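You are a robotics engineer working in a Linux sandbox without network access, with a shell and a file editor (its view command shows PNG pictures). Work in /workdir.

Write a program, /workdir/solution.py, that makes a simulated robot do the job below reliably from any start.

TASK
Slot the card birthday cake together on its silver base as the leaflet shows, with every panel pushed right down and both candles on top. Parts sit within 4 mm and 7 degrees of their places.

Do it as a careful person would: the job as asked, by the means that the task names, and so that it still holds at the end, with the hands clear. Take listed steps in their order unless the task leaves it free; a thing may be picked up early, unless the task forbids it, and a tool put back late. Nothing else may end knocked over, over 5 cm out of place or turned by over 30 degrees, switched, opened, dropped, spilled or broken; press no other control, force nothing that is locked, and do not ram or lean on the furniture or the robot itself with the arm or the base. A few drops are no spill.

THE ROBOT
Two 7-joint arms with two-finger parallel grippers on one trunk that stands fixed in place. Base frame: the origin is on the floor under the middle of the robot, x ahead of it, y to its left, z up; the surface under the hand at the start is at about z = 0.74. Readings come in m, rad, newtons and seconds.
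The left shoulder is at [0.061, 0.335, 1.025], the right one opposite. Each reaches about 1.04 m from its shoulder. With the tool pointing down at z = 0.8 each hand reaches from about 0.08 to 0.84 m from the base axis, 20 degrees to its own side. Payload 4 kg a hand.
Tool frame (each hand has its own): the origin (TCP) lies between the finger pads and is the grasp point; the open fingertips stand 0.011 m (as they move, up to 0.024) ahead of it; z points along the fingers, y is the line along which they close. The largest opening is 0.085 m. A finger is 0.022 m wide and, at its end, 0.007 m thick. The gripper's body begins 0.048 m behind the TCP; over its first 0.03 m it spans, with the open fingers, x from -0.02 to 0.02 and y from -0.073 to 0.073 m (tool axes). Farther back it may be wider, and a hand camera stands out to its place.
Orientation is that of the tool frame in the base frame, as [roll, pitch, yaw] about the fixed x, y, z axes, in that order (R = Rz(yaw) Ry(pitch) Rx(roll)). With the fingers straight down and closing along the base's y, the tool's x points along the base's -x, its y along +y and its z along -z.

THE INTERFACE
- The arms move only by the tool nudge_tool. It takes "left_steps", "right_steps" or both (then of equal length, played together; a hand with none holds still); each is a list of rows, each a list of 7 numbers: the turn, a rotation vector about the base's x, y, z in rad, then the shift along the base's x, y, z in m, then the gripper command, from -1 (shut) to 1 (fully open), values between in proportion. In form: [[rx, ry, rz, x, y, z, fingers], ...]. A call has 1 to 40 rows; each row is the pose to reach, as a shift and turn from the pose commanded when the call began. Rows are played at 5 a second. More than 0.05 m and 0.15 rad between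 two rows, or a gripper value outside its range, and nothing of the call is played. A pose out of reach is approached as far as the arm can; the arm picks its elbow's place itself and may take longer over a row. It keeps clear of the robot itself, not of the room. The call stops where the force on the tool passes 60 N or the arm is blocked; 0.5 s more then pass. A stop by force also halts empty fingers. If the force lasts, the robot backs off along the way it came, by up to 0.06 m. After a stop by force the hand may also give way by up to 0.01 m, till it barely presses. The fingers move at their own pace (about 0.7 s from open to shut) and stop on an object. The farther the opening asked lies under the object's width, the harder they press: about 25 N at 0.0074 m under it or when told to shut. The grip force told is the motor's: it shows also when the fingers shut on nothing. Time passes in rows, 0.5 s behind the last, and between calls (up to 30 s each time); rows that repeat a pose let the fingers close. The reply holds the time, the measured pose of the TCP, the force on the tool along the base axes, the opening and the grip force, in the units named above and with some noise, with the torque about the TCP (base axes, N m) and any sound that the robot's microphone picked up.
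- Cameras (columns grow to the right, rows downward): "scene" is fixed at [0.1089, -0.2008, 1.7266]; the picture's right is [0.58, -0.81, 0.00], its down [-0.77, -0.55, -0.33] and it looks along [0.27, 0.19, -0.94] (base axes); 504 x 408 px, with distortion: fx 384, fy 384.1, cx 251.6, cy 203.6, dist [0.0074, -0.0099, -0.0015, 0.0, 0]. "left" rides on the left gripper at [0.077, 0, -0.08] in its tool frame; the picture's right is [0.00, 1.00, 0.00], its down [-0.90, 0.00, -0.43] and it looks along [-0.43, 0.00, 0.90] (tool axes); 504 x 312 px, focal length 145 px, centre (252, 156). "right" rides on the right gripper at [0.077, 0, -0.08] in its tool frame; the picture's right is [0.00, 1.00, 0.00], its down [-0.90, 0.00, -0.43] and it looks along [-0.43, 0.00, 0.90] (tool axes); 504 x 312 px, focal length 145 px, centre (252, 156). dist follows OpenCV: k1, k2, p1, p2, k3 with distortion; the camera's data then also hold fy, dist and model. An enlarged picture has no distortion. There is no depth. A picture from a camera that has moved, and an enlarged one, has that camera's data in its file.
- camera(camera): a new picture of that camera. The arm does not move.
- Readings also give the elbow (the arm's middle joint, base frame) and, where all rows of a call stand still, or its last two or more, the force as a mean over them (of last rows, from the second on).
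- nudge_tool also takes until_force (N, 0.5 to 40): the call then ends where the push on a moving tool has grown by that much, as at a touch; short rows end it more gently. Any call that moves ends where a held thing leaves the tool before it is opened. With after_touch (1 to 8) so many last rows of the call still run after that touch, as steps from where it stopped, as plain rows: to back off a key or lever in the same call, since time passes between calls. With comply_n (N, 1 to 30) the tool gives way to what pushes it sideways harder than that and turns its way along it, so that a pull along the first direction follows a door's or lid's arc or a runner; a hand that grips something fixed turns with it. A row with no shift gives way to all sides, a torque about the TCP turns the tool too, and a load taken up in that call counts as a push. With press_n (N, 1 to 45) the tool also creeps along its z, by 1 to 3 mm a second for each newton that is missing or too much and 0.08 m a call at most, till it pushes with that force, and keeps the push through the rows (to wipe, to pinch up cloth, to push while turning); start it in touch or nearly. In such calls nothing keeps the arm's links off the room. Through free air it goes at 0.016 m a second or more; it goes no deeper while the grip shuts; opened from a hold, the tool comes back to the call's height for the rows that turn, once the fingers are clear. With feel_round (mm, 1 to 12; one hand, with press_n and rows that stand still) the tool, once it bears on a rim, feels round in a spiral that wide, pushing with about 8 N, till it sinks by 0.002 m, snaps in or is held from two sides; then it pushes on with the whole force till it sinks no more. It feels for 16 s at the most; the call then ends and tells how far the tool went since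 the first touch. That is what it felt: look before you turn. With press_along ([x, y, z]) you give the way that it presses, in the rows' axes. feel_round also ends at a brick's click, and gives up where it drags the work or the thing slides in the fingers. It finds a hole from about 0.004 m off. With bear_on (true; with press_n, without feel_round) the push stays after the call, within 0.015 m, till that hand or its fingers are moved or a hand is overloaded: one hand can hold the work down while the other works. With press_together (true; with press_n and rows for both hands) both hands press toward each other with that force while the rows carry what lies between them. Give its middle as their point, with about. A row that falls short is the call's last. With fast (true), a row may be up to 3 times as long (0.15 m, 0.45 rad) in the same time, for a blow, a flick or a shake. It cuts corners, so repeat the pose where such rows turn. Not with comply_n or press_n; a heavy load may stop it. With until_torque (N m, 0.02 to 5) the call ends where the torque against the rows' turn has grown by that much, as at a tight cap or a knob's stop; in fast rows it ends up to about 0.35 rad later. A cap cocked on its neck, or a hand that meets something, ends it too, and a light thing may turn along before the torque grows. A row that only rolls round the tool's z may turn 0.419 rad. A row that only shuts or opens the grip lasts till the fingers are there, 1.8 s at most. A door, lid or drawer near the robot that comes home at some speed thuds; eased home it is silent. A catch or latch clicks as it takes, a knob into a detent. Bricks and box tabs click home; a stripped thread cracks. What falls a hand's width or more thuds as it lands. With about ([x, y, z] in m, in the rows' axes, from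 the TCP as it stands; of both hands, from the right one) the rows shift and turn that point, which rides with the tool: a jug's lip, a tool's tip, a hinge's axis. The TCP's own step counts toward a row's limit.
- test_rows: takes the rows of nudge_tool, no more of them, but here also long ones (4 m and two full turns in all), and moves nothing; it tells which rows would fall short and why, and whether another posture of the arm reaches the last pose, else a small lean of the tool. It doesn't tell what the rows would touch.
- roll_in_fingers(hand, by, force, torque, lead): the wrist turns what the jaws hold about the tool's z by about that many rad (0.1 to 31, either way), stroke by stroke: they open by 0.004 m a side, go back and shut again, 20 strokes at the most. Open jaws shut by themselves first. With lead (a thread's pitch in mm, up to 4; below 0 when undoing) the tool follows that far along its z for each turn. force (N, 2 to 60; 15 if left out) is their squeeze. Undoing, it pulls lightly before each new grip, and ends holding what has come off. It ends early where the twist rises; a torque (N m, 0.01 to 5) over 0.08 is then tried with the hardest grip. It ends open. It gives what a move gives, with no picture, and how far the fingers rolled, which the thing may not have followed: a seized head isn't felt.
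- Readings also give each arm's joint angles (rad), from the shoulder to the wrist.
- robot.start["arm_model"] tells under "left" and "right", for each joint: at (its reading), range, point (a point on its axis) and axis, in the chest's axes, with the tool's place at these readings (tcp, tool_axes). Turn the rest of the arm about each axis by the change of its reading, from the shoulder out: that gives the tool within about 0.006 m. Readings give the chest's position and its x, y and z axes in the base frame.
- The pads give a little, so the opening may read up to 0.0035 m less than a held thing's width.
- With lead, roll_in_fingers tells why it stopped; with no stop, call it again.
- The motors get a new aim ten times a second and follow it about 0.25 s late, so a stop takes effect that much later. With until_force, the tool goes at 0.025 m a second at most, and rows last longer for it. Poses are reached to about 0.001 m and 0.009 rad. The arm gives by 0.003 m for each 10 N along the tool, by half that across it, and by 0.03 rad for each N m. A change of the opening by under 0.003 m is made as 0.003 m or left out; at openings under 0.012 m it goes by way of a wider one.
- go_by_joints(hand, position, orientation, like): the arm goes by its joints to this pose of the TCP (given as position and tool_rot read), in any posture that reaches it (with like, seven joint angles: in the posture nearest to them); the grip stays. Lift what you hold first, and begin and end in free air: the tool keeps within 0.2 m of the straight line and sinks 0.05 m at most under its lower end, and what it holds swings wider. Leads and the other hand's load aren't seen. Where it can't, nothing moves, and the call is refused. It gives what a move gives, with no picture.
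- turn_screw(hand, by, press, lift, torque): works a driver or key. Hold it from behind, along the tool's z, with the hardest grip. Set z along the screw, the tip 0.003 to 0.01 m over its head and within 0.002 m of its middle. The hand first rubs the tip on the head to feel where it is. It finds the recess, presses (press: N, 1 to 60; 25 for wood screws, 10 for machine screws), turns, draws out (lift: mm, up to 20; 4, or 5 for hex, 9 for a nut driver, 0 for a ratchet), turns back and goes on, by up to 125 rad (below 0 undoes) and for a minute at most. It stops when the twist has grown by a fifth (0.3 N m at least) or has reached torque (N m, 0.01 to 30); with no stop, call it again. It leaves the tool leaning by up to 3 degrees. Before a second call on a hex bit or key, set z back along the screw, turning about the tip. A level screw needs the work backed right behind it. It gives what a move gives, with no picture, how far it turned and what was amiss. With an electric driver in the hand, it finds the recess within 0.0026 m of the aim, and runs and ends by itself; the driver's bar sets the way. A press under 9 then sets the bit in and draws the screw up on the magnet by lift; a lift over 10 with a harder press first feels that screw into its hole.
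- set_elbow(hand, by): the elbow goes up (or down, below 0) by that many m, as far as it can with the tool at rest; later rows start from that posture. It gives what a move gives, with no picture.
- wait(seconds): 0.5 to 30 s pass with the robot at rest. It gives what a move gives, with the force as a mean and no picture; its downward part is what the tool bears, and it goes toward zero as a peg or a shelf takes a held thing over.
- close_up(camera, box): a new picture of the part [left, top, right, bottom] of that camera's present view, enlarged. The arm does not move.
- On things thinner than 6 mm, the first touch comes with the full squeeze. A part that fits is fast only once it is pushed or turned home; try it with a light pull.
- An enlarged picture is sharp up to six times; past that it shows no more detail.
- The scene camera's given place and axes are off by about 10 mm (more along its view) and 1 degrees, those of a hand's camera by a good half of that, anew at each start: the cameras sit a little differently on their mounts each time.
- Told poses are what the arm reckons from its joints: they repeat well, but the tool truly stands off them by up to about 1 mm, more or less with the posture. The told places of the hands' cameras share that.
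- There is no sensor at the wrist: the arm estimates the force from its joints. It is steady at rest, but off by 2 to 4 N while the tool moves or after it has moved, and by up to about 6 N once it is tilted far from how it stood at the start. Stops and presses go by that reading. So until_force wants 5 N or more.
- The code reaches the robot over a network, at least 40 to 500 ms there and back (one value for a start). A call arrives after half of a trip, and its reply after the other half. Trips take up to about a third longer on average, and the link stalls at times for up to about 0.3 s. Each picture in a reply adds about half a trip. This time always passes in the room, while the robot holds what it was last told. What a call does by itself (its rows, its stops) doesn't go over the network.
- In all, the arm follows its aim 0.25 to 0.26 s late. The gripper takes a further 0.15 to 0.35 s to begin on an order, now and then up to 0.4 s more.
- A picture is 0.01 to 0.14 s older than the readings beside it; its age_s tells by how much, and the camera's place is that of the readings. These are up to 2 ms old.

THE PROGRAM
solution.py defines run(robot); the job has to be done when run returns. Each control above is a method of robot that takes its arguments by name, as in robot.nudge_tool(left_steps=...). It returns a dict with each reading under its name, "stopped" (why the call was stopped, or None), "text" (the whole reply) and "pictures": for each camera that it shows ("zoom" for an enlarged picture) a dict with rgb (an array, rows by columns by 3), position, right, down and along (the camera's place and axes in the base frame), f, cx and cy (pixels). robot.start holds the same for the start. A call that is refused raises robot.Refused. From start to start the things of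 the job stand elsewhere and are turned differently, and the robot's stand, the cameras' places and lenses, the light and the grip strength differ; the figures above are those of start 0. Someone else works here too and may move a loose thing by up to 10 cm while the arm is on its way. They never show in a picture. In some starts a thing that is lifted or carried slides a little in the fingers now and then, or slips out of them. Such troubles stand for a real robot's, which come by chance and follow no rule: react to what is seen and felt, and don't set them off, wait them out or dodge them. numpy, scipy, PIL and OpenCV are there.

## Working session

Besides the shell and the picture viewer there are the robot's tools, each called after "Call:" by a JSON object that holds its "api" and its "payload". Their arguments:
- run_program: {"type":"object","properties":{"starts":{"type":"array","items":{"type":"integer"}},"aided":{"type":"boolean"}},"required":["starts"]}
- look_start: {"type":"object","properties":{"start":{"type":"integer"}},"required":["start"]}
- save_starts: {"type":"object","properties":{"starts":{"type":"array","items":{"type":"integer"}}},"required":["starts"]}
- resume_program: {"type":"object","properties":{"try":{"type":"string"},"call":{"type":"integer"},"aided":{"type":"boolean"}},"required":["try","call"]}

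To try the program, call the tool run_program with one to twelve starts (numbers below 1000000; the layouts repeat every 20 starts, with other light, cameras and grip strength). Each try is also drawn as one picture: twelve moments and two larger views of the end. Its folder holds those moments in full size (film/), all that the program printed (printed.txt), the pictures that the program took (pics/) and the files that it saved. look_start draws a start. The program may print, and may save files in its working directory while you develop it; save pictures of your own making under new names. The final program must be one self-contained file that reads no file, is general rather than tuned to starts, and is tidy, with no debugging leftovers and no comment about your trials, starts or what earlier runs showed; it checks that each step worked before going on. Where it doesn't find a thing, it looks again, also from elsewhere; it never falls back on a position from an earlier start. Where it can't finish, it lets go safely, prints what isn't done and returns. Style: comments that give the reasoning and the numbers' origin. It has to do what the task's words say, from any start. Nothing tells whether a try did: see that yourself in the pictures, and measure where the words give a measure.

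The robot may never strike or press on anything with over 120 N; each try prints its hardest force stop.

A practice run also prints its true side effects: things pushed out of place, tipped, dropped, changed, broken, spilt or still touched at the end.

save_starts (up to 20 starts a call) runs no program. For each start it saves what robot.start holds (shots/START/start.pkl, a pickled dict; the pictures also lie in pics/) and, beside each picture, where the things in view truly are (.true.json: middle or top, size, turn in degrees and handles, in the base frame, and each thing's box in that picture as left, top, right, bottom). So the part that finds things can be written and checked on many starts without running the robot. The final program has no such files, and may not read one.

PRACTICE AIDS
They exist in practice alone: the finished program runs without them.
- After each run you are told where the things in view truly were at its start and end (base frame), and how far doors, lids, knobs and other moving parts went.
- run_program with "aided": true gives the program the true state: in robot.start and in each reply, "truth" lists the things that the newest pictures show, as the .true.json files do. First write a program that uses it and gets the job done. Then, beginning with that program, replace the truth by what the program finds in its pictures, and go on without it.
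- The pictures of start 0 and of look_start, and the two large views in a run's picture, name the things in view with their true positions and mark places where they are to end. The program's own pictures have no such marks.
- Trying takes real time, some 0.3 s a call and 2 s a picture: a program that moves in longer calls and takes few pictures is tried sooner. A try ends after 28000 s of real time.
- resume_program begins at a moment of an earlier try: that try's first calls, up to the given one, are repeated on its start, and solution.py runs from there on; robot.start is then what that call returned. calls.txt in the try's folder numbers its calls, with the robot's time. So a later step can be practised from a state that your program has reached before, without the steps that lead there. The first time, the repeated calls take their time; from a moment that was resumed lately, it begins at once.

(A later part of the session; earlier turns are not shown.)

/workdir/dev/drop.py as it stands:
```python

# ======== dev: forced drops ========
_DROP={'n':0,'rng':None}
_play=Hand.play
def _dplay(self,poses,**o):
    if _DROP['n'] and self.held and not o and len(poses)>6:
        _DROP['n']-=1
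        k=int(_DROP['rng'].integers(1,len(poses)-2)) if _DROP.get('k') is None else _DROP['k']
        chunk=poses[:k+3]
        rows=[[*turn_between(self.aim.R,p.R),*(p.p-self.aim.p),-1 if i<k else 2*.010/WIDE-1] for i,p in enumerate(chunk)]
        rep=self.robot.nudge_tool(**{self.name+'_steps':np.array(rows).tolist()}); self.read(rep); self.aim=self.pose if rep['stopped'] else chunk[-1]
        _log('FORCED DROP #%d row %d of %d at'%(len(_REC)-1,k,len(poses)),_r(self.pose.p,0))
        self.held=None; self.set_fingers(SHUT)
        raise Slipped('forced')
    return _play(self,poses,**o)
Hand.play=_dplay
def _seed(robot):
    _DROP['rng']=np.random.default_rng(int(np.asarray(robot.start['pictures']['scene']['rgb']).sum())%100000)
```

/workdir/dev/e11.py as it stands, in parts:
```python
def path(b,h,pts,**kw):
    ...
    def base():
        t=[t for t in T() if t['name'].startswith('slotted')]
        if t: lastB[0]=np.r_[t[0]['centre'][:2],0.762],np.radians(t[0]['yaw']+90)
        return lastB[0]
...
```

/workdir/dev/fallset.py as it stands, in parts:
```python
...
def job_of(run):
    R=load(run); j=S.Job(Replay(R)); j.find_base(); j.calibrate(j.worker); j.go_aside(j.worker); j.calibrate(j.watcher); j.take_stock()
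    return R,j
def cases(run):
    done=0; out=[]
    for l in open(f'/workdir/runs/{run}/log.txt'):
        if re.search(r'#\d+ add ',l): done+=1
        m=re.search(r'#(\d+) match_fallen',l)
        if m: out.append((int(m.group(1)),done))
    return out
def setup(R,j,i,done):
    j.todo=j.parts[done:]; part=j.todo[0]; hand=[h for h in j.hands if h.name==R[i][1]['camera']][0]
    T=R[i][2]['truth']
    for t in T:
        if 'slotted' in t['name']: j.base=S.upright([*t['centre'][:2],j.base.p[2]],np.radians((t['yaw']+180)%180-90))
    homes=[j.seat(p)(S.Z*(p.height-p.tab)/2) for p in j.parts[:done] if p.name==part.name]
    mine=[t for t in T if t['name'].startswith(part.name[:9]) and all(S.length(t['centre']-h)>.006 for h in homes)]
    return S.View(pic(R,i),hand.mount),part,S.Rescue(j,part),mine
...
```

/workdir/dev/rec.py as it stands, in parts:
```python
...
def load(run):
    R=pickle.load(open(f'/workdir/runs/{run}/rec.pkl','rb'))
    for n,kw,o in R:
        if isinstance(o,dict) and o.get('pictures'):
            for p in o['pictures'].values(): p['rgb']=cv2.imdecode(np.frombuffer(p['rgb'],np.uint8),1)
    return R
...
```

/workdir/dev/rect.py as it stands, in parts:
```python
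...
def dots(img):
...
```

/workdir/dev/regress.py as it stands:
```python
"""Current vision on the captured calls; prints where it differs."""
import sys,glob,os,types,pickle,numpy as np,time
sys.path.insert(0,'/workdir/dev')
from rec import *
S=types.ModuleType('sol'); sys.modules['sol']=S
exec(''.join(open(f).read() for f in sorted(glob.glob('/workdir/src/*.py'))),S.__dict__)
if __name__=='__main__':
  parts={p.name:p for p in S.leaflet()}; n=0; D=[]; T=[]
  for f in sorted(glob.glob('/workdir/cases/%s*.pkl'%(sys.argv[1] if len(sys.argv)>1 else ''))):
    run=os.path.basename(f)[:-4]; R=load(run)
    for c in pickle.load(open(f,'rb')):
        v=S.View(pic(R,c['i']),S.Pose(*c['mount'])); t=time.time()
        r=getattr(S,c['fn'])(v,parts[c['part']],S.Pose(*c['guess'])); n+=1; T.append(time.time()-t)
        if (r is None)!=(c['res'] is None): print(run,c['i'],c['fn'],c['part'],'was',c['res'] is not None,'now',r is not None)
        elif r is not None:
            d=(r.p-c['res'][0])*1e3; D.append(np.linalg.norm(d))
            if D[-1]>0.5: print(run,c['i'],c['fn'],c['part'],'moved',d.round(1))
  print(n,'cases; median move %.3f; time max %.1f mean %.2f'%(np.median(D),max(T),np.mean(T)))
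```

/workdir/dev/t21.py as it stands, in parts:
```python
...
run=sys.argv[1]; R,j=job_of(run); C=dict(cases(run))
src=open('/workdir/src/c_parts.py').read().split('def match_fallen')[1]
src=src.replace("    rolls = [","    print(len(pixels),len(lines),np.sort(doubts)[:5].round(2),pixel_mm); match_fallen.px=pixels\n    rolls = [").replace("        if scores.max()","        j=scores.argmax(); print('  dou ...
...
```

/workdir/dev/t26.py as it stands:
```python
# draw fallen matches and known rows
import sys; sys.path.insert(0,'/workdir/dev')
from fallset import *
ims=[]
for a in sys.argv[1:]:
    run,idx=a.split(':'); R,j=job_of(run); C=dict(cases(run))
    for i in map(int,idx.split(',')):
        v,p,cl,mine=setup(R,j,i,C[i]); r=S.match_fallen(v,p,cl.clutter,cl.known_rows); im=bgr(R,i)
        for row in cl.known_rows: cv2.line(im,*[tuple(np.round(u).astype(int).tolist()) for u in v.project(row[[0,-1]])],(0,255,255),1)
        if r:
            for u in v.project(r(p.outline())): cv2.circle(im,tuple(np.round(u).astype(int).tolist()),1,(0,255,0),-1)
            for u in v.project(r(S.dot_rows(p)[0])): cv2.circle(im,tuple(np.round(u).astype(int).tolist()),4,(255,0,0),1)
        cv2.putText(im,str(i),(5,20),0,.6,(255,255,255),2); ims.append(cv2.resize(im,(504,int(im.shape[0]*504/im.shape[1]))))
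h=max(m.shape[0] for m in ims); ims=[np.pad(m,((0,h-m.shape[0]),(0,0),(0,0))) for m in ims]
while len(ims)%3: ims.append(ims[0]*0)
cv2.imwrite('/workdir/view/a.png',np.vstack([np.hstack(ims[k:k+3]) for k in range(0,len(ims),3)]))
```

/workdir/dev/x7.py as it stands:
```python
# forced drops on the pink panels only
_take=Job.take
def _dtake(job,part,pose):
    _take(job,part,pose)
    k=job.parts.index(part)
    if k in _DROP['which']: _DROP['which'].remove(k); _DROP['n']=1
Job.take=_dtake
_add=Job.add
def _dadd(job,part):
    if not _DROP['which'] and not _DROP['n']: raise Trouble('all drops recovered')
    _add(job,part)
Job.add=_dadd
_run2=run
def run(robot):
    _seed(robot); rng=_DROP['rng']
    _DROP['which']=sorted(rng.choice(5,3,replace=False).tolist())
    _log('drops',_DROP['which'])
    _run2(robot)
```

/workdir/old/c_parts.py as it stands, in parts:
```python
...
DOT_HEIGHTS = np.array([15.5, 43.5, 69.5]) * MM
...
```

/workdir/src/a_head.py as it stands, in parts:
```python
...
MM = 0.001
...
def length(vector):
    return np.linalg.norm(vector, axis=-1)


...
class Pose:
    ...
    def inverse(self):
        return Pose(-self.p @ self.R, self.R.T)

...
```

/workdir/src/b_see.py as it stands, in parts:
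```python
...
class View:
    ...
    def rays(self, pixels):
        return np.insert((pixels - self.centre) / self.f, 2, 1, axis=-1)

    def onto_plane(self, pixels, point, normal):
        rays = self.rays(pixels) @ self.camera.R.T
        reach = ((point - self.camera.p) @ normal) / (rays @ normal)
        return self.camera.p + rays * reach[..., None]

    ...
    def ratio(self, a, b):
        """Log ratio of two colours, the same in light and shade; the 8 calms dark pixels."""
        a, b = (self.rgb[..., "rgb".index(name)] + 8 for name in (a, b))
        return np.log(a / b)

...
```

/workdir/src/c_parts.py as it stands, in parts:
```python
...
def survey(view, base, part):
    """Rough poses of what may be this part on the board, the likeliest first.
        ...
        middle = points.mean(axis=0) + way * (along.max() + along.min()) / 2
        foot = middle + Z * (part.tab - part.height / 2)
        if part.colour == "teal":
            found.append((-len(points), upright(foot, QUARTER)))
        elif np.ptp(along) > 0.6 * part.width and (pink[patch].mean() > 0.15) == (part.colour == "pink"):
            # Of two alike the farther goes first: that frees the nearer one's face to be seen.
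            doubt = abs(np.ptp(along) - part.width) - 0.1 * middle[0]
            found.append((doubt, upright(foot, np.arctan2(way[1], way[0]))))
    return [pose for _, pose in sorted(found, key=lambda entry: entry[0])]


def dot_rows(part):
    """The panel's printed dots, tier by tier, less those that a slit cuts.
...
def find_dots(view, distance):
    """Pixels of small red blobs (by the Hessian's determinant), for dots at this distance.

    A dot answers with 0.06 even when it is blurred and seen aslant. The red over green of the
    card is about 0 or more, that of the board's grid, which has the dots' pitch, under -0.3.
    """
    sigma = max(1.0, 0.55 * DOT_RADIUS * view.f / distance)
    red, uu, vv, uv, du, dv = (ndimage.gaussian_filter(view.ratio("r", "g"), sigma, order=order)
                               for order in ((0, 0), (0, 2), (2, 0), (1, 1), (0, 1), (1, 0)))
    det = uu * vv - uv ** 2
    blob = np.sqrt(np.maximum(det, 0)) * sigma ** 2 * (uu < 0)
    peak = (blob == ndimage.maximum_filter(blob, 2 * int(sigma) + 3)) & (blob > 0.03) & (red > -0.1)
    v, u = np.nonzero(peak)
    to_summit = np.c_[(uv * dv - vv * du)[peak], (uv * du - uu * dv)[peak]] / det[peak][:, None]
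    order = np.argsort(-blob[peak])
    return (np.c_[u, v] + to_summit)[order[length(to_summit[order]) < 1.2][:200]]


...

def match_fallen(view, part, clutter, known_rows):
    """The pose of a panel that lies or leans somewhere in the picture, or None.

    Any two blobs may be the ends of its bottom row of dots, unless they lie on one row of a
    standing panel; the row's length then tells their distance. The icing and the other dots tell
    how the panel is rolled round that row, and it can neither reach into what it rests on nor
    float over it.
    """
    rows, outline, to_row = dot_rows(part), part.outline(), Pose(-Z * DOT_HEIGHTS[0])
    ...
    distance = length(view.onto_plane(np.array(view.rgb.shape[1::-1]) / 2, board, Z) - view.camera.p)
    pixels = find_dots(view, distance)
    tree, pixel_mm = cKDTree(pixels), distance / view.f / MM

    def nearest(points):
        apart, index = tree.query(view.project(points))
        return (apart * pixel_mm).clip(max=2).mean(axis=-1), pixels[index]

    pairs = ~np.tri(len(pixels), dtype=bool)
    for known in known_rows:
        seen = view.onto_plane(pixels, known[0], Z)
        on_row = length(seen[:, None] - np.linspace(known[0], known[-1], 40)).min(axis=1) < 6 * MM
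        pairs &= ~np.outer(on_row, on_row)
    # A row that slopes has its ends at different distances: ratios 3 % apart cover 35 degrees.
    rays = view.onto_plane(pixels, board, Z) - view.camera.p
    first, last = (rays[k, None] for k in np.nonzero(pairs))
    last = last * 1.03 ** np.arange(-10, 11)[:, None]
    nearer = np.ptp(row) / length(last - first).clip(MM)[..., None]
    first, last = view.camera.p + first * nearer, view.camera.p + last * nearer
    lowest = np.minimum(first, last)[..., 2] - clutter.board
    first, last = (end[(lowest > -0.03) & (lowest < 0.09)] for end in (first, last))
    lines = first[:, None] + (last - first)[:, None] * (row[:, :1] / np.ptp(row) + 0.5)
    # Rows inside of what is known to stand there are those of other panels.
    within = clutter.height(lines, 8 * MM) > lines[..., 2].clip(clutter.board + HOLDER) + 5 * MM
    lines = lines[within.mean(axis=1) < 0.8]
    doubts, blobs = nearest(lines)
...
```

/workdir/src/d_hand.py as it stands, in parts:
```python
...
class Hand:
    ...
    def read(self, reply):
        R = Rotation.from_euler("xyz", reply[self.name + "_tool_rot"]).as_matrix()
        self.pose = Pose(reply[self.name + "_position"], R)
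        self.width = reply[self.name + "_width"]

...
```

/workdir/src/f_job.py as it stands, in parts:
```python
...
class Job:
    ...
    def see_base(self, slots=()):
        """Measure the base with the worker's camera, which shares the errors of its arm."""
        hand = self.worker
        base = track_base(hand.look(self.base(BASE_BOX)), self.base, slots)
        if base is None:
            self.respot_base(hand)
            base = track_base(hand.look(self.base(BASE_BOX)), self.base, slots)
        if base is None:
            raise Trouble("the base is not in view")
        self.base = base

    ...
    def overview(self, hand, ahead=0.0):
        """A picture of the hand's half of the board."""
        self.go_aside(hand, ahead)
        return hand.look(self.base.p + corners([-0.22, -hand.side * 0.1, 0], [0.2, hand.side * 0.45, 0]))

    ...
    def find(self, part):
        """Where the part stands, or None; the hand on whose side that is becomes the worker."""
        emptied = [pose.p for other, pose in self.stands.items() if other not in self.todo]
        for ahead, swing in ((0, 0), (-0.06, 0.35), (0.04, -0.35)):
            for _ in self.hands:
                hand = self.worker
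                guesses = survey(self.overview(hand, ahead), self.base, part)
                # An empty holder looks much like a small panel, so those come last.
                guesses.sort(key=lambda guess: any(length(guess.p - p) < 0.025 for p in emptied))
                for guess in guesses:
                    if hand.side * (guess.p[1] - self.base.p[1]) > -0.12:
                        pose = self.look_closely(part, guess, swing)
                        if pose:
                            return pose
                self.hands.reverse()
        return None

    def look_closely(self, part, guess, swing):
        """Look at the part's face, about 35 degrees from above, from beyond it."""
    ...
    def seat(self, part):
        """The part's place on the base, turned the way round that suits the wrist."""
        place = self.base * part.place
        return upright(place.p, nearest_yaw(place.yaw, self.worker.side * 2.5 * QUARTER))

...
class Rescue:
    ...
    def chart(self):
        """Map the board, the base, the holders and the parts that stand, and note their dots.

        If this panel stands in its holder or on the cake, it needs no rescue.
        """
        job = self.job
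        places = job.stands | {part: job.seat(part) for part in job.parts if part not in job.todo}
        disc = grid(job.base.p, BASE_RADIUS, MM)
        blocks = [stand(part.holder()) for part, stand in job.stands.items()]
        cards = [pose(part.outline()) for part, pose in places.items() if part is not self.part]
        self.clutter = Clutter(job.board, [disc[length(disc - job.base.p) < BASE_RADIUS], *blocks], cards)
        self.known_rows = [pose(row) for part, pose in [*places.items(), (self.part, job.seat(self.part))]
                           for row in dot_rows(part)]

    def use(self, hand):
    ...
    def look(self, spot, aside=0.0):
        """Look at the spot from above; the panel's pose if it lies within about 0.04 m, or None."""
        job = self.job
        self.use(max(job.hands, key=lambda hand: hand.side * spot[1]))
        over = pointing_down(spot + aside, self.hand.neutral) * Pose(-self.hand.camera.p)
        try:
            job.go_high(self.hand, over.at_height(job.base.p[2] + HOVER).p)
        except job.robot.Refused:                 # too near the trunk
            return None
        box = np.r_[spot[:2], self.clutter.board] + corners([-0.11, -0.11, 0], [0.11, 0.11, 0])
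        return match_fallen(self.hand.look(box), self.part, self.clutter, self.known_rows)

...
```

View /workdir/view/a.png

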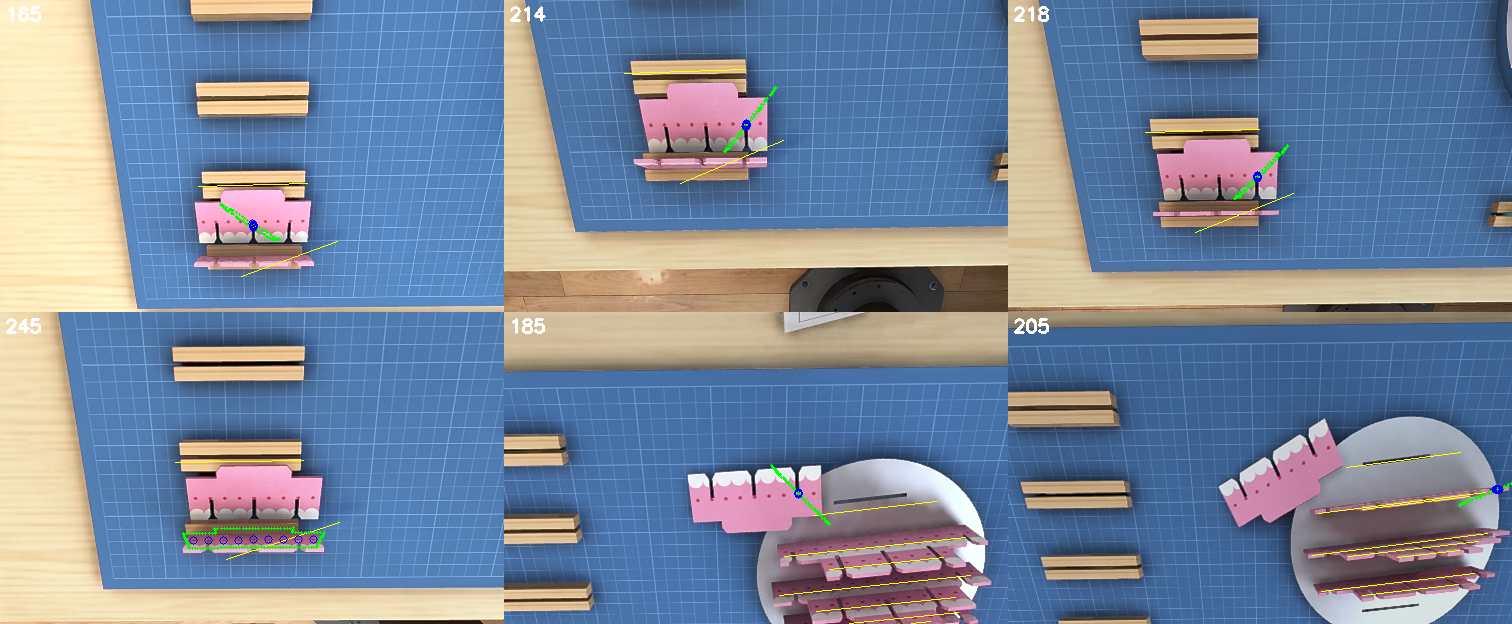

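```bash
cd /workdir && cat > dev/t27.py <<'P'
# accuracy of take_stock
import sys; sys.path.insert(0,'/workdir/dev')
from fallset import *
def work(run):
    R,j=job_of(run); T=R[0][2]['truth']; out=[]
    for p in j.parts:
        if p not in j.stands: out.append('%s MISSING'%p.name); continue
        s=j.stands[p]; t=min(T,key=lambda t:S.length(np.array(t['centre'])[:2]-s.p[:2])); e=(s.p[:2]-t['centre'][:2])*1e3; a=(np.degrees(s.yaw))%180-90
        wrong=p.name.split()[0] not in t['name']
        if abs(e).max()>5 or abs(a)>3 or wrong: out.append('%s %s %.0fdeg%s'%(p.name,e.round().astype(int).tolist(),a,' WRONG' if wrong else ''))
    return run,out
if __name__=='__main__':
    import multiprocessing as mp
    runs=[os.path.basename(d) for a in sys.argv[1:] for d in sorted(glob.glob('/workdir/runs/%s*'%a))]
    with mp.Pool(2) as P:
        for r in P.map(work,runs,1): print(*r)
P
python dev/t27.py 043 044 045; grep -n survey runs/045_start13/log.txt | head -12 | cut -c1-220
```

```text
043_start1 ['low pink panel [2, -29] 22deg']
043_start11 ['low pink panel [1, -30] 21deg']
043_start12 ['low pink panel [0, -26] 19deg']
043_start4 ['low pink panel [0, -32] 20deg']
043_start5 ['low pink panel [1, -28] 19deg']
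043_start7 ['low pink panel [0, -30] 18deg']
044_start10 ['low pink panel [1, -32] 20deg']
044_start13 ['tall pink panel [-6, -1] 3deg', 'medium pink panel [-3, -1] 3deg', 'low pink panel [3, -29] 20deg']
044_start14 ['low pink panel [0, -29] 17deg']
044_start17 ['low pink panel [-1, -32] 22deg']
044_start4 ['low pink panel [0, -31] 20deg']
044_start7 ['low pink panel [0, -28] 18deg']
045_start13 ['tall pink panel [-6, -1] 4deg', 'medium pink panel [-3, -1] 3deg', 'low pink panel [2, -28] 19deg']
045_start14 ['low pink panel [1, -28] 16deg']
045_start16 ['tall pink panel [-5, 0] 1deg', 'low pink panel [-1, -24] 18deg']
045_start4 ['low pink panel [0, -32] 21deg']
045_start5 ['low pink panel [0, -27] 17deg']
045_start8 ['low pink panel [5, -35] 22deg']
9:  55.0 #30 survey tall pink panel [] 
10:  55.0 #30 survey tall pink panel [([82.0, 290.0], -86), ([31.0, 290.0], -87), ([-21.0, 291.0], -89), ([-69.0, 290.0], -90), ([-121.0, 290.0], -91)] 
11:  55.0 #30 survey medium pink panel [] 
12:  55.0 #30 survey medium pink panel [([30.0, 290.0], -87), ([82.0, 290.0], -86), ([-24.0, 290.0], -89), ([-75.0, 290.0], -89), ([-128.0, 290.0], -90)] 
13:  55.0 #30 survey medium pink panel [] 
14:  55.0 #30 survey medium pink panel [([30.0, 290.0], -87), ([82.0, 290.0], -86), ([-24.0, 290.0], -89), ([-75.0, 290.0], -89), ([-128.0, 290.0], -90)] 
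15:  55.0 #30 survey low pink panel [([-135.0, 263.0], 109)] 
16:  55.0 #30 survey low pink panel [([-135.0, 263.0], 109)] 
17:  55.0 #30 survey low pink panel [([-80.0, 291.0], -89), ([-136.0, 290.0], -91), ([28.0, 291.0], -87), ([-28.0, 291.0], -89), ([83.0, 290.0], -86)] 
18:  55.0 #30 survey tall cream panel [([83.0, -289.0], -90), ([34.0, -290.0], -90), ([-19.0, -290.0], -90), ([-67.0, -290.0], -90), ([-119.0, -289.0], -90)] 
19:  55.0 #30 survey medium cream panel [([33.0, -290.0], -90), ([-23.0, -290.0], -90), ([84.0, -289.0], -90), ([-73.0, -290.0], -91), ([-126.0, -290.0], -90)] 
20:  55.0 #30 survey medium cream panel [([33.0, -290.0], -90), ([-23.0, -290.0], -90), ([84.0, -289.0], -90), ([-73.0, -290.0], -91), ([-126.0, -290.0], -90)] 
```

```bash
cd /workdir && python - <<'P'
def sub(path, old, new):
    s=open(path).read(); assert s.count(old)==1,(path,old,s.count(old)); open(path,'w').write(s.replace(old,new))
f='src/f_job.py'; c='src/c_parts.py'
sub(c,'''    return [pose for _, pose in sorted(found, key=lambda entry: entry[0])]
''','''    # Patches farther to the side are cut by the picture's edge.
    return [pose for _, pose in sorted(found, key=lambda entry: entry[0])
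            if abs(pose.p[1] - view.camera.p[1]) < 0.41]
''')
sub(f,'''                    if hand.side * (guess.p[1] - self.base.p[1]) > -0.12:
                        pose = self.look_closely(part, guess, swing)
                        if pose:
                            return pose
''','''                    pose = self.look_closely(part, guess, swing)
                    if pose:
                        return pose
''')
sub(f,'''                hand = self.worker
                guesses = survey(self.overview(hand, ahead), self.base, part)
''','''                guesses = survey(self.overview(self.worker, ahead), self.base, part)
''')
sub(c,'''    pairs = ~np.tri(len(pixels), dtype=bool)
''','''    rays = view.onto_plane(pixels, board, Z) - view.camera.p
    pairs = np.triu(length(rays[:, None] - rays) > np.ptp(row) / 2)       # not seen end on
''')
sub(c,'''    rays = view.onto_plane(pixels, board, Z) - view.camera.p
    first, last = (rays''','''    first, last = (rays''')
sub(c,"nearer = np.ptp(row) / length(last - first).clip(MM)[..., None]","nearer = np.ptp(row) / length(last - first)[..., None]")
P
python dev/t27.py 045; STEP=1 python dev/fallset.py 045 044 | sed 's/np.float64//g' | cut -c1-260
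```

```text
045_start13 ['tall pink panel [-6, -1] 4deg', 'medium pink panel [-3, -1] 3deg']
045_start14 []
045_start16 ['tall pink panel [-5, 0] 1deg']
045_start4 []
045_start5 []
045_start8 []
045_start13 {'ok': 42, 'none': 44, 'MISS': 5, 'FALSE': 16} max 0.3s
    MISS [(186, 'low pink'), (200, 'low pink'), (239, 'low pink'), (267, 'low pink'), (402, 'low pink')]
    FALSE [(273, 'low pink', (0.55)), (283, 'low pink', (0.38)), (291, 'low pink', (0.55)), (296, 'low pink', (0.67)), (314, 'low pink', (0.54)), (320, 'low pink', (0.6)), (330, 'low pink', (0.39)), (346, 'low pink', (0.38)), (357, 'low pink', (0.38)), (360, '
045_start14 {'ok': 47, 'none': 1, 'MISS': 1} max 0.4s
    MISS [(369, 'low pink')]
045_start16 {'ok': 11, 'none': 9} max 0.5s
045_start4 {'ok': 35} max 0.4s
045_start5 {'ok': 21, 'none': 24, 'FALSE': 1} max 0.3s
    FALSE [(440, 'low pink', (0.49))]
045_start8 {'ok': 16, 'none': 2, 'MISS': 1} max 0.3s
    MISS [(238, 'medium p')]
044_start10 {'ok': 51, 'FALSE': 2, 'none': 1} max 0.4s
    FALSE [(221, 'low pink', (0.5)), (358, 'low pink', (0.44))]
044_start13 {'ok': 2, 'MISS': 1, 'none': 30, 'FALSE': 1} max 0.3s
    MISS [(93, 'medium p')]
    FALSE [(211, 'low pink', (0.57))]
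044_start14 {'ok': 53, 'none': 3} max 0.6s
044_start17 {'ok': 29} max 0.3s
044_start4 {'ok': 26} max 0.5s
044_start7 {'ok': 17, 'none': 20} max 0.4s
ok scores [0.37 0.5  0.73 0.82 0.85 0.89 0.9 ]
FALSE scores [0.37 0.38 0.4  0.48 0.55 0.6  0.67]
```

```bash
cd /workdir && python dev/t26.py 045_start13:273,296,320,186 045_start14:369 045_start8:238
```

```text
(no output)
```

View /workdir/view/a.png

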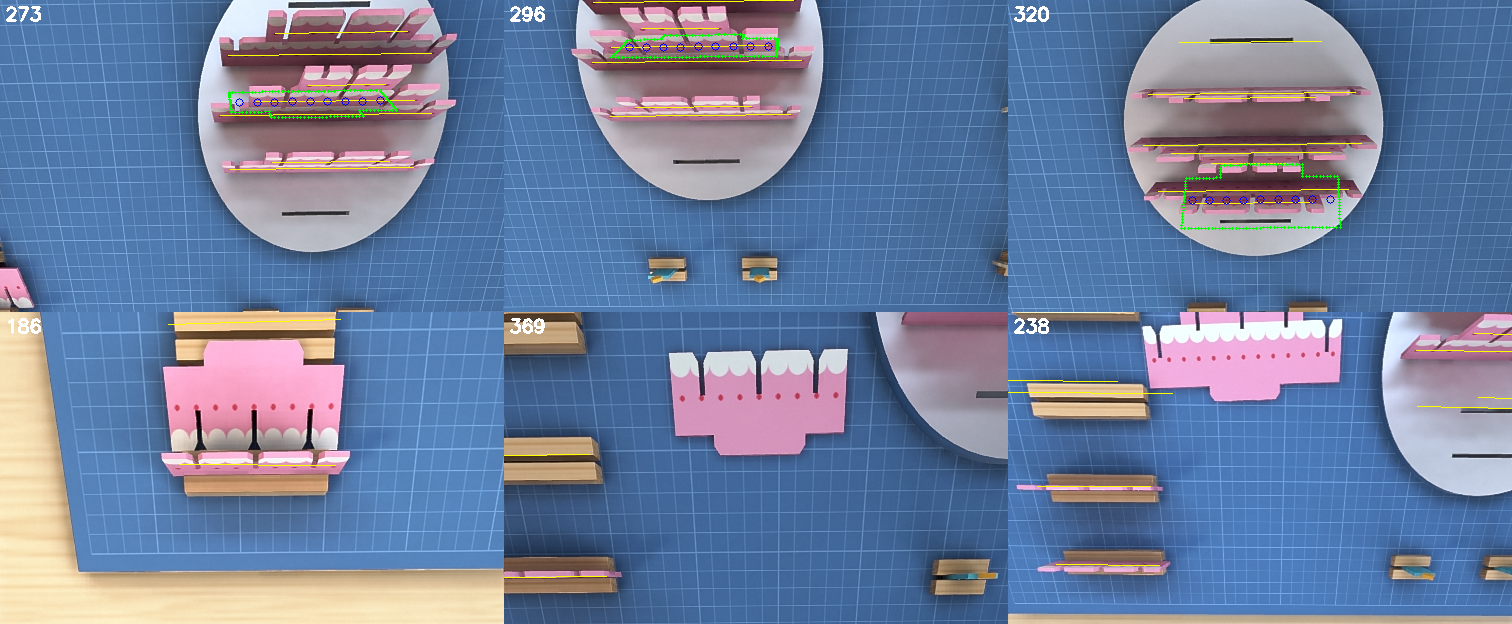

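```bash
cd /workdir && python - <<'P'
def sub(path, old, new):
    s=open(path).read(); assert s.count(old)==1,(path,old,s.count(old)); open(path,'w').write(s.replace(old,new))
f='src/f_job.py'; c='src/c_parts.py'
sub(c,'def match_fallen(view, part, clutter, known_rows):','def match_fallen(view, part, clutter, standing):')
sub(c,'''    for known in known_rows:
        seen = view.onto_plane(pixels, known[0], Z)
        on_row = length(seen[:, None] - np.linspace(known[0], known[-1], 40)).min(axis=1) < 6 * MM
        pairs &= ~np.outer(on_row, on_row)
''','''    for other, pose in standing:
        for z in DOT_HEIGHTS[:len(other.tiers)]:
            along, across, _ = abs(pose.inverse()(view.onto_plane(pixels, pose(Z * z), Z))).T
            on_row = (along < other.width / 2 + 10 * MM) & (across < 6 * MM)
            pairs &= ~np.outer(on_row, on_row)
''')
sub(f,'''        self.known_rows = [pose(row) for part, pose in [*places.items(), (self.part, job.seat(self.part))]
                           for row in dot_rows(part)]
''','''        self.standing = [*places.items(), (self.part, job.seat(self.part))]
''')
sub(f,'self.clutter, self.known_rows)','self.clutter, self.standing)')
sub(f,'''the parts that stand, and note their dots.''','''the parts that stand.''')
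P
sed -i 's/cl.known_rows)/cl.standing)/' dev/fallset.py dev/t26.py; sed -i 's/for row in cl.known_rows:/for row in [q(r_) for o,q in cl.standing for r_ in S.dot_rows(o)]:/' dev/t26.py; cat dev/t21.py
```

```text
import sys; sys.path.insert(0,'/workdir/dev')
from fallset import *
run=sys.argv[1]; R,j=job_of(run); C=dict(cases(run))
src=open('/workdir/src/c_parts.py').read().split('def match_fallen')[1]
src=src.replace("    rolls = [","    print(len(pixels),len(lines),np.sort(doubts)[:5].round(2),pixel_mm); match_fallen.px=pixels\n    rolls = [").replace("        if scores.max()","        j=scores.argmax(); print('  doubt',doubts[k].round(2),'print',match_print(view,part,poses)[j].round(2),'dots',nearest(dots)[0][j].round(2),'sunk',sunk[j].round(2),'afloat',afloat[j].round(2),line.p.round(3),'tilt',np.degrees(np.arccos(poses[j].R[2,2])).round()) if scores.max()>.2 or k==order[0] else 0\n        if scores.max()")
exec('def match_fallen'+src,S.__dict__); ims=[]
for i in map(int,sys.argv[2:]):
    v,p,cl,mine=setup(R,j,i,C[i]); print(i,[(t['centre'],t['tilt']) for t in mine]); r=S.match_fallen(v,p,cl); im=cv2.resize(bgr(R,i),None,fx=1.3,fy=1.3)
    for u in S.match_fallen.px: cv2.circle(im,tuple(np.round(u*1.3).astype(int)),3,(0,255,255),1)
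    if r:
        for u in v.project(r(p.outline())): cv2.circle(im,tuple(np.round(u*1.3).astype(int)),1,(0,255,0),-1)
    ims.append(cv2.copyMakeBorder(im,0,700,0,700,0)[:560,:660])
cv2.imwrite('/workdir/view/a.png',np.hstack(ims))
```

```bash
cd /workdir && sed -i 's/S.match_fallen(v,p,cl);/S.match_fallen(v,p,cl.clutter,cl.standing);/; s/if scores.max()>.2 or k==order\[0\] else 0//' dev/t21.py && python dev/t21.py 045_start14 369; python dev/t21.py 045_start13 186 239
```

```text
369 [([0.278, 0.305, 0.771], 0), ([0.359, 0.176, 0.751], 90)]
30 1845 [1.04 1.04 1.06 1.06 1.07] 0.7046638956616643
  doubt 1.04 print 0.8 dots 1.04 sunk 0.0 afloat 0.45 [0.343 0.176 0.813] tilt 48.0
186 [([0.378, 0.355, 0.771], 0), ([0.41, 0.356, 0.758], 109)]
36 2528 [1.25 1.26 1.29 1.29 1.3 ] 0.7094853292870995
  doubt 1.25 print 0.21 dots 1.4 sunk 0.0 afloat 0.0 [0.386 0.379 0.827] tilt 52.0
  doubt 1.29 print 0.16 dots 1.32 sunk 0.12 afloat 0.0 [0.385 0.349 0.787] tilt 97.0
239 [([0.379, 0.347, 0.771], 3), ([0.408, 0.346, 0.758], 108)]
48 7394 [0.7  0.8  0.84 0.84 0.88] 0.9001722814728897
  doubt 0.7 print 0.77 dots 0.73 sunk 0.11 afloat 0.0 [0.406 0.346 0.758] tilt 120.0
  doubt 0.8 print 0.0 dots 0.74 sunk 0.0 afloat 0.6 [0.483 0.337 0.838] tilt 112.0
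  doubt 0.84 print 0.0 dots 0.86 sunk 0.68 afloat 0.0 [0.494 0.364 0.731] tilt 111.0
  doubt 0.88 print 0.0 dots 0.89 sunk 0.26 afloat 0.0 [0.49  0.353 0.765] tilt 98.0
  doubt 0.89 print 0.0 dots 0.69 sunk 0.45 afloat 0.0 [0.492 0.353 0.749] tilt 118.0
  doubt 0.9 print 0.0 dots 0.9 sunk 0.54 afloat 0.0 [0.493 0.345 0.739] tilt 112.0
  doubt 0.92 print 0.0 dots 0.98 sunk 0.0 afloat 0.0 [0.487 0.348 0.8  ] tilt 87.0
  doubt 0.92 print 0.0 dots 0.86 sunk 0.0 afloat 0.38 [0.484 0.347 0.83 ] tilt 105.0
  doubt 0.97 print 0.0 dots 0.98 sunk 0.0 afloat 0.03 [0.485 0.348 0.818] tilt 122.0
  doubt 0.97 print 0.0 dots 0.67 sunk 1.0 afloat 0.0 [0.499 0.362 0.683] tilt 102.0
  doubt 1.07 print 0.0 dots 0.71 sunk 1.0 afloat 0.0 [0.503 0.368 0.641] tilt 103.0
  doubt 1.11 print 0.0 dots 0.92 sunk 0.0 afloat 1.0 [0.48  0.343 0.87 ] tilt 66.0
```

```bash
cd /workdir && python dev/t21.py 045_start14 369 >/dev/null; cat > dev/t28.py <<'P'
import sys; sys.path.insert(0,'/workdir/dev')
from fallset import *
from scipy import ndimage
R,j=job_of(sys.argv[1]); i=int(sys.argv[2]); v,p,cl,mine=setup(R,j,i,dict(cases(sys.argv[1]))[i])
d=S.length(v.onto_plane(np.array(v.rgb.shape[1::-1]) / 2, S.Z*cl.clutter.board, S.Z) - v.camera.p); px=S.find_dots(v,d)
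print(v.f,d,0.55*S.DOT_RADIUS*v.f/d)
x0,y0,x1,y1=map(int,sys.argv[3:7]); k=7
im=cv2.resize(bgr(R,i)[y0:y1,x0:x1],None,fx=k,fy=k,interpolation=cv2.INTER_NEAREST)
for u in px: cv2.circle(im,tuple(np.round((u-[x0,y0]+.5)*k).astype(int).tolist()),5,(0,255,255),1)
r=cv2.resize(np.clip(v.ratio('r','g')*150+60,0,255).astype(np.uint8)[y0:y1,x0:x1],None,fx=k,fy=k,interpolation=cv2.INTER_NEAREST)
cv2.imwrite('/workdir/view/a.png',np.vstack([im,cv2.cvtColor(r,cv2.COLOR_GRAY2BGR)]))
P
python dev/t28.py 045_start14 369 160 60 350 105
```

```text
459.4 0.3237225936669686 1.0536938313020967
```

View /workdir/view/a.png

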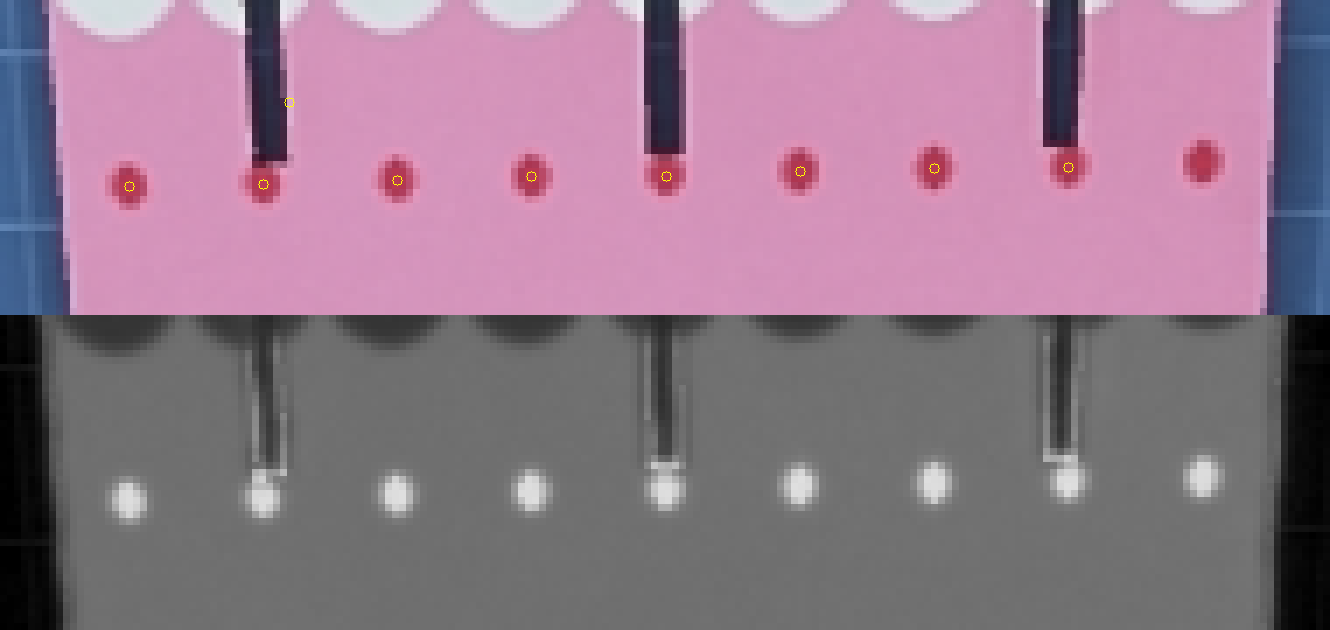

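```bash
cd /workdir && cp src/c_parts.py /tmp/c0.py; ev(){ STEP=1 python dev/fallset.py 045 044 043 > /tmp/o.txt; python - <<'P'
import pickle,collections,numpy as np
O=pickle.load(open('/tmp/fallset.pkl','rb')); print(collections.Counter(x[3] for x in O), 'ok',np.percentile([x[6] for x in O if x[3]=='ok'],[2,5,10,25,50]).round(2),'false',np.sort([x[6] for x in O if x[3]=='FALSE']).round(2))
P
}; echo base; ev; sed -i 's/sigma = max(1.0, 0.55 \* DOT_RADIUS/sigma = max(1.0, 0.7 * DOT_RADIUS/' src/c_parts.py; echo 0.7; ev; cp /tmp/c0.py src/c_parts.py
```

```text
base
Counter({'ok': 496, 'none': 259, 'MISS': 14, 'FALSE': 1}) ok [0.48 0.56 0.64 0.78 0.83] false [0.51]
0.7
Counter({'ok': 496, 'none': 262, 'MISS': 11, 'FALSE': 1}) ok [0.46 0.51 0.61 0.78 0.83] false [0.57]
```

```bash
cd /workdir && ev(){ STEP=1 python dev/fallset.py 045 044 043 > /tmp/o.txt; python - <<'P'
import pickle,collections,numpy as np
O=pickle.load(open('/tmp/fallset.pkl','rb')); print(collections.Counter(x[3] for x in O), 'ok',np.percentile([x[6] for x in O if x[3]=='ok'],[2,5,10,25,50]).round(2),'false',np.sort([x[6] for x in O if x[3]=='FALSE']).round(2)); print([(x[0][1:3]+x[0][9:],x[1]) for x in O if x[3]=='MISS'])
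P
}; python - <<'P'
s=open('src/c_parts.py').read()
s=s.replace("peak = (blob == ndimage.maximum_filter(blob, 2 * int(sigma) + 3)) &","peak = (red == ndimage.maximum_filter(red, 3)) &")
open('src/c_parts.py','w').write(s)
P
echo redmax; ev; python dev/regress.py | tail -8; cp src/c_parts.py /tmp/c1.py; cp /tmp/c0.py src/c_parts.py; echo base;  python dev/regress.py | tail -8
```

```text
redmax
Counter({'ok': 499, 'none': 260, 'MISS': 11}) ok [0.43 0.48 0.53 0.77 0.83] false []
[('4513', 233), ('4513', 239), ('4513', 245), ('4513', 251), ('4513', 267), ('4513', 392), ('4513', 402), ('458', 238), ('4413', 93), ('4311', 86), ('4311', 97)]
014_start11 169 match_standing tall cream panel was False now True
014_start25 137 match_standing tall cream panel was False now True
014_start25 152 match_standing tall cream panel was False now True
014_start25 169 match_standing tall cream panel was False now True
028_start110 123 match_standing medium pink panel was True now False
028_start110 149 match_standing medium pink panel was False now True
028_start110 174 match_standing medium pink panel was False now True
385 cases; median move 0.000; time max 0.1 mean 0.08
base
014_start11 139 match_standing tall cream panel was False now True
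014_start11 154 match_standing tall cream panel was False now True
014_start11 169 match_standing tall cream panel was False now True
014_start25 137 match_standing tall cream panel was False now True
014_start25 152 match_standing tall cream panel was False now True
014_start25 169 match_standing tall cream panel was False now True
028_start110 174 match_standing medium pink panel was False now True
385 cases; median move 0.000; time max 0.1 mean 0.08
```

```bash
cd /workdir && ev(){ STEP=1 python dev/fallset.py 045 044 043 > /tmp/o.txt; python - <<'P'
import pickle,collections,numpy as np
O=pickle.load(open('/tmp/fallset.pkl','rb')); print(collections.Counter(x[3] for x in O), 'ok',np.percentile([x[6] for x in O if x[3]=='ok'],[2,5,10,25,50]).round(2),'false',np.sort([x[6] for x in O if x[3]=='FALSE']).round(2)); print([(x[0][1:3]+x[0][9:],x[1]) for x in O if x[3]=='MISS'])
P
}; sed -i 's/sigma = max(1.0, 0.55 \* DOT_RADIUS/sigma = max(1.0, 0.65 * DOT_RADIUS/' src/c_parts.py; ev; python dev/regress.py | tail -12
```

```text
Counter({'ok': 498, 'none': 260, 'MISS': 11, 'FALSE': 1}) ok [0.48 0.53 0.63 0.78 0.83] false [0.56]
[('4513', 239), ('4513', 245), ('4513', 251), ('4513', 267), ('4513', 390), ('4513', 392), ('4513', 402), ('458', 238), ('4413', 93), ('4311', 86), ('4311', 97)]
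013_start12 301 match_standing candle moved [2.4 0.  0. ]
013_start12 322 match_standing candle moved [ 2.4 -0.   0. ]
014_start11 139 match_standing tall cream panel was False now True
014_start11 154 match_standing tall cream panel was False now True
014_start11 169 match_standing tall cream panel was False now True
014_start25 137 match_standing tall cream panel was False now True
014_start25 152 match_standing tall cream panel was False now True
014_start25 169 match_standing tall cream panel was False now True
028_start110 98 match_standing medium pink panel was False now True
028_start110 136 match_standing medium pink panel was True now False
028_start110 199 match_standing medium pink panel was True now False
385 cases; median move 0.004; time max 0.1 mean 0.07
```

```bash
cd /workdir && cat src/*.py dev/wrap.py dev/drop.py dev/x7.py > solution.py; python -c "import ast;ast.parse(open('solution.py').read())"
```

```text
(no output)
```

Call:
{"api": "run_program", "payload": {"starts": [13,12,18,11], "aided": true}}

```text
start 13: the program ran to its end; ended at 691 s after 342 calls; force stops 0; side effects: none; picture: runs/046_start13/film.png
truly, at the start (base frame, m): low pink card panel middle [0.378, 0.355, 0.771], turned -90.0 degrees; medium pink card panel middle [0.547, 0.355, 0.785], turned -90.0 degrees; tall pink card panel middle [0.603, 0.355, 0.798], turned -90.0 degrees; medium pink card panel middle [0.491, 0.355, 0.785], turned -90.0 degrees; low pink card panel middle [0.434, 0.355, 0.771], turned -90.0 degrees; low cream card panel middle [0.434, -0.225, 0.767], turned -90.0 degrees; medium cream card panel middle [0.49, -0.225, 0.781], turned -90.0 degrees; tall cream card panel middle [0.602, -0.225, 0.794], turned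 -90.0 degrees; medium cream card panel middle [0.546, -0.225, 0.781], turned -90.0 degrees; low cream card panel middle [0.378, -0.225, 0.767], turned -90.0 degrees; card candle middle [0.375, 0.105, 0.777], turned -90.0 degrees; card candle middle [0.375, 0.025, 0.777], turned -90.0 degrees; slotted silver base middle [0.515, 0.065, 0.756], turned -90.0 degrees; blue project board middle [0.49, 0.065, 0.751], turned -90.0 degrees; birthday cake leaflet middle [0.806, 0.064, 0.873], turned -90.0 degrees
truly, at the end (base frame, m): low pink card panel middle [0.378, 0.355, 0.771], turned -90.0 degrees; medium pink card panel middle [0.545, 0.065, 0.788], turned -90.0 degrees; tall pink card panel middle [0.515, 0.065, 0.801], turned 90.0 degrees; medium pink card panel middle [0.485, 0.065, 0.788], turned -90.0 degrees; low pink card panel middle [0.573, 0.065, 0.774], turned 90.0 degrees; low cream card panel middle [0.434, -0.225, 0.767], turned -90.0 degrees; medium cream card panel middle [0.49, -0.225, 0.781], turned -90.0 degrees; tall cream card panel middle [0.602, -0.225, 0.794], turned -90.0 degrees; medium cream card panel middle [0.546, -0.225, 0.781], turned -90.0 degrees; low cream card panel middle [0.378, -0.225, 0.767], turned -90.0 degrees; card candle middle [0.375, 0.105, 0.777], turned -90.0 degrees; card candle middle [0.375, 0.025, 0.777], turned -90.0 degrees; slotted silver base middle [0.515, 0.065, 0.756], turned -90.0 degrees; blue project board middle [0.49, 0.065, 0.751], turned -90.0 degrees
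The cake is not finished: all drops recovered.
Not put in: low pink panel, tall cream panel, medium cream panel, medium cream panel, low cream panel, low cream panel, candle, candle

start 12: the program ran to its end; ended at 548 s after 306 calls; force stops 0; side effects: none; picture: runs/046_start12/film.png
truly, at the start (base frame, m): low pink card panel middle [0.378, 0.405, 0.771], turned -90.0 degrees; medium pink card panel middle [0.547, 0.405, 0.785], turned -90.0 degrees; tall pink card panel middle [0.603, 0.405, 0.798], turned -90.0 degrees; medium pink card panel middle [0.491, 0.405, 0.785], turned -90.0 degrees; low pink card panel middle [0.434, 0.405, 0.771], turned -90.0 degrees; low cream card panel middle [0.434, -0.175, 0.767], turned -90.0 degrees; medium cream card panel middle [0.49, -0.175, 0.781], turned -90.0 degrees; tall cream card panel middle [0.602, -0.175, 0.794], turned -90.0 degrees; medium cream card panel middle [0.546, -0.175, 0.781], turned -90.0 degrees; low cream card panel middle [0.378, -0.175, 0.767], turned -90.0 degrees; card candle middle [0.375, 0.155, 0.777], turned -90.0 degrees; card candle middle [0.375, 0.075, 0.777], turned -90.0 degrees; slotted silver base middle [0.515, 0.115, 0.756], turned -90.0 degrees; blue project board middle [0.49, 0.115, 0.751], turned -90.0 degrees; birthday cake leaflet middle [0.806, 0.153, 0.873], turned -85.0 degrees
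truly, at the end (base frame, m): low pink card panel middle [0.378, 0.405, 0.771], turned -90.0 degrees; medium pink card panel middle [0.544, 0.116, 0.788], turned -90.0 degrees; tall pink card panel middle [0.512, 0.117, 0.802], turned -90.0 degrees; medium pink card panel middle [0.484, 0.116, 0.788], turned -90.0 degrees; low pink card panel middle [0.572, 0.116, 0.774], turned -90.0 degrees; low cream card panel middle [0.434, -0.175, 0.767], turned -90.0 degrees; medium cream card panel middle [0.49, -0.175, 0.781], turned -90.0 degrees; tall cream card panel middle [0.602, -0.175, 0.794], turned -90.0 degrees; medium cream card panel middle [0.546, -0.175, 0.781], turned -90.0 degrees; low cream card panel middle [0.378, -0.175, 0.767], turned -90.0 degrees; card candle middle [0.375, 0.155, 0.777], turned -90.0 degrees; card candle middle [0.375, 0.075, 0.777], turned -90.0 degrees; slotted silver base middle [0.514, 0.116, 0.756], turned -90.0 degrees; blue project board middle [0.49, 0.115, 0.751], turned -90.0 degrees
The cake is not finished: all drops recovered.
Not put in: low pink panel, tall cream panel, medium cream panel, medium cream panel, low cream panel, low cream panel, candle, candle

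start 18: the program ran to its end; ended at 809 s after 399 calls; force stops 0; side effects: none; picture: runs/046_start18/film.png
truly, at the start (base frame, m): low pink card panel middle [0.428, 0.355, 0.771], turned -90.0 degrees; medium pink card panel middle [0.597, 0.355, 0.785], turned -90.0 degrees; tall pink card panel middle [0.653, 0.355, 0.798], turned -90.0 degrees; medium pink card panel middle [0.541, 0.355, 0.785], turned -90.0 degrees; low pink card panel middle [0.484, 0.355, 0.771], turned -90.0 degrees; low cream card panel middle [0.484, -0.225, 0.767], turned -90.0 degrees; medium cream card panel middle [0.54, -0.225, 0.781], turned -90.0 degrees; tall cream card panel middle [0.652, -0.225, 0.794], turned -90.0 degrees; medium cream card panel middle [0.596, -0.225, 0.781], turned -90.0 degrees; low cream card panel middle [0.428, -0.225, 0.767], turned -90.0 degrees; card candle middle [0.425, 0.105, 0.777], turned -90.0 degrees; card candle middle [0.425, 0.025, 0.777], turned -90.0 degrees; slotted silver base middle [0.565, 0.065, 0.756], turned -90.0 degrees; blue project board middle [0.54, 0.065, 0.751], turned -90.0 degrees; birthday cake leaflet middle [0.863, 0.095, 0.873], turned -97.0 degrees
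truly, at the end (base frame, m): low pink card panel middle [0.428, 0.355, 0.771], turned -90.0 degrees; medium pink card panel middle [0.592, 0.08, 0.788], turned 96.0 degrees; tall pink card panel middle [0.562, 0.076, 0.801], turned -84.0 degrees; medium pink card panel middle [0.532, 0.073, 0.788], turned -84.0 degrees; low pink card panel middle [0.62, 0.082, 0.774], turned 96.0 degrees; low cream card panel middle [0.484, -0.225, 0.767], turned -90.0 degrees; medium cream card panel middle [0.54, -0.225, 0.781], turned -90.0 degrees; tall cream card panel middle [0.652, -0.225, 0.794], turned -90.0 degrees; medium cream card panel middle [0.596, -0.225, 0.781], turned -90.0 degrees; low cream card panel middle [0.428, -0.225, 0.767], turned -90.0 degrees; card candle middle [0.425, 0.105, 0.777], turned -90.0 degrees; card candle middle [0.425, 0.025, 0.777], turned -90.0 degrees; slotted silver base middle [0.562, 0.076, 0.756], turned -84.0 degrees; blue project board middle [0.54, 0.065, 0.751], turned -90.0 degrees
The cake is not finished: all drops recovered.
Not put in: low pink panel, tall cream panel, medium cream panel, medium cream panel, low cream panel, low cream panel, candle, candle

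start 11: the program ran to its end; ended at 1010 s after 431 calls; force stops 0; side effects: none; picture: runs/046_start11/film.png
truly, at the start (base frame, m): low pink card panel middle [0.328, 0.205, 0.771], turned -90.0 degrees; medium pink card panel middle [0.497, 0.205, 0.785], turned -90.0 degrees; tall pink card panel middle [0.553, 0.205, 0.798], turned -90.0 degrees; medium pink card panel middle [0.441, 0.205, 0.785], turned -90.0 degrees; low pink card panel middle [0.384, 0.205, 0.771], turned -90.0 degrees; low cream card panel middle [0.384, -0.375, 0.767], turned -90.0 degrees; medium cream card panel middle [0.44, -0.375, 0.781], turned -90.0 degrees; tall cream card panel middle [0.552, -0.375, 0.794], turned -90.0 degrees; medium cream card panel middle [0.496, -0.375, 0.781], turned -90.0 degrees; low cream card panel middle [0.328, -0.375, 0.767], turned -90.0 degrees; card candle middle [0.325, -0.045, 0.777], turned -90.0 degrees; card candle middle [0.325, -0.125, 0.777], turned -90.0 degrees; slotted silver base middle [0.465, -0.085, 0.756], turned -90.0 degrees; blue project board middle [0.44, -0.085, 0.751], turned -90.0 degrees; birthday cake leaflet middle [0.765, -0.023, 0.873], turned -76.0 degrees
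truly, at the end (base frame, m): low pink card panel middle [0.404, -0.082, 0.774], turned 90.0 degrees; medium pink card panel middle [0.492, -0.082, 0.788], turned -90.0 degrees; tall pink card panel middle [0.462, -0.083, 0.801], turned -90.0 degrees; medium pink card panel middle [0.432, -0.082, 0.788], turned -90.0 degrees; low pink card panel middle [0.52, -0.083, 0.774], turned -90.0 degrees; low cream card panel middle [0.384, -0.375, 0.767], turned -90.0 degrees; medium cream card panel middle [0.44, -0.375, 0.781], turned -90.0 degrees; tall cream card panel middle [0.552, -0.375, 0.794], turned -90.0 degrees; medium cream card panel middle [0.496, -0.375, 0.781], turned -90.0 degrees; low cream card panel middle [0.328, -0.375, 0.767], turned -90.0 degrees; card candle middle [0.325, -0.045, 0.777], turned -90.0 degrees; card candle middle [0.325, -0.125, 0.777], turned -90.0 degrees; slotted silver base middle [0.462, -0.083, 0.756], turned -90.0 degrees; blue project board middle [0.44, -0.085, 0.751], turned -90.0 degrees; birthday cake leaflet middle [0.765, -0.023, 0.873], turned -76.0 degrees
The cake is not finished: all drops recovered.
Not put in: tall cream panel, medium cream panel, medium cream panel, low cream panel, low cream panel, candle, candle
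```

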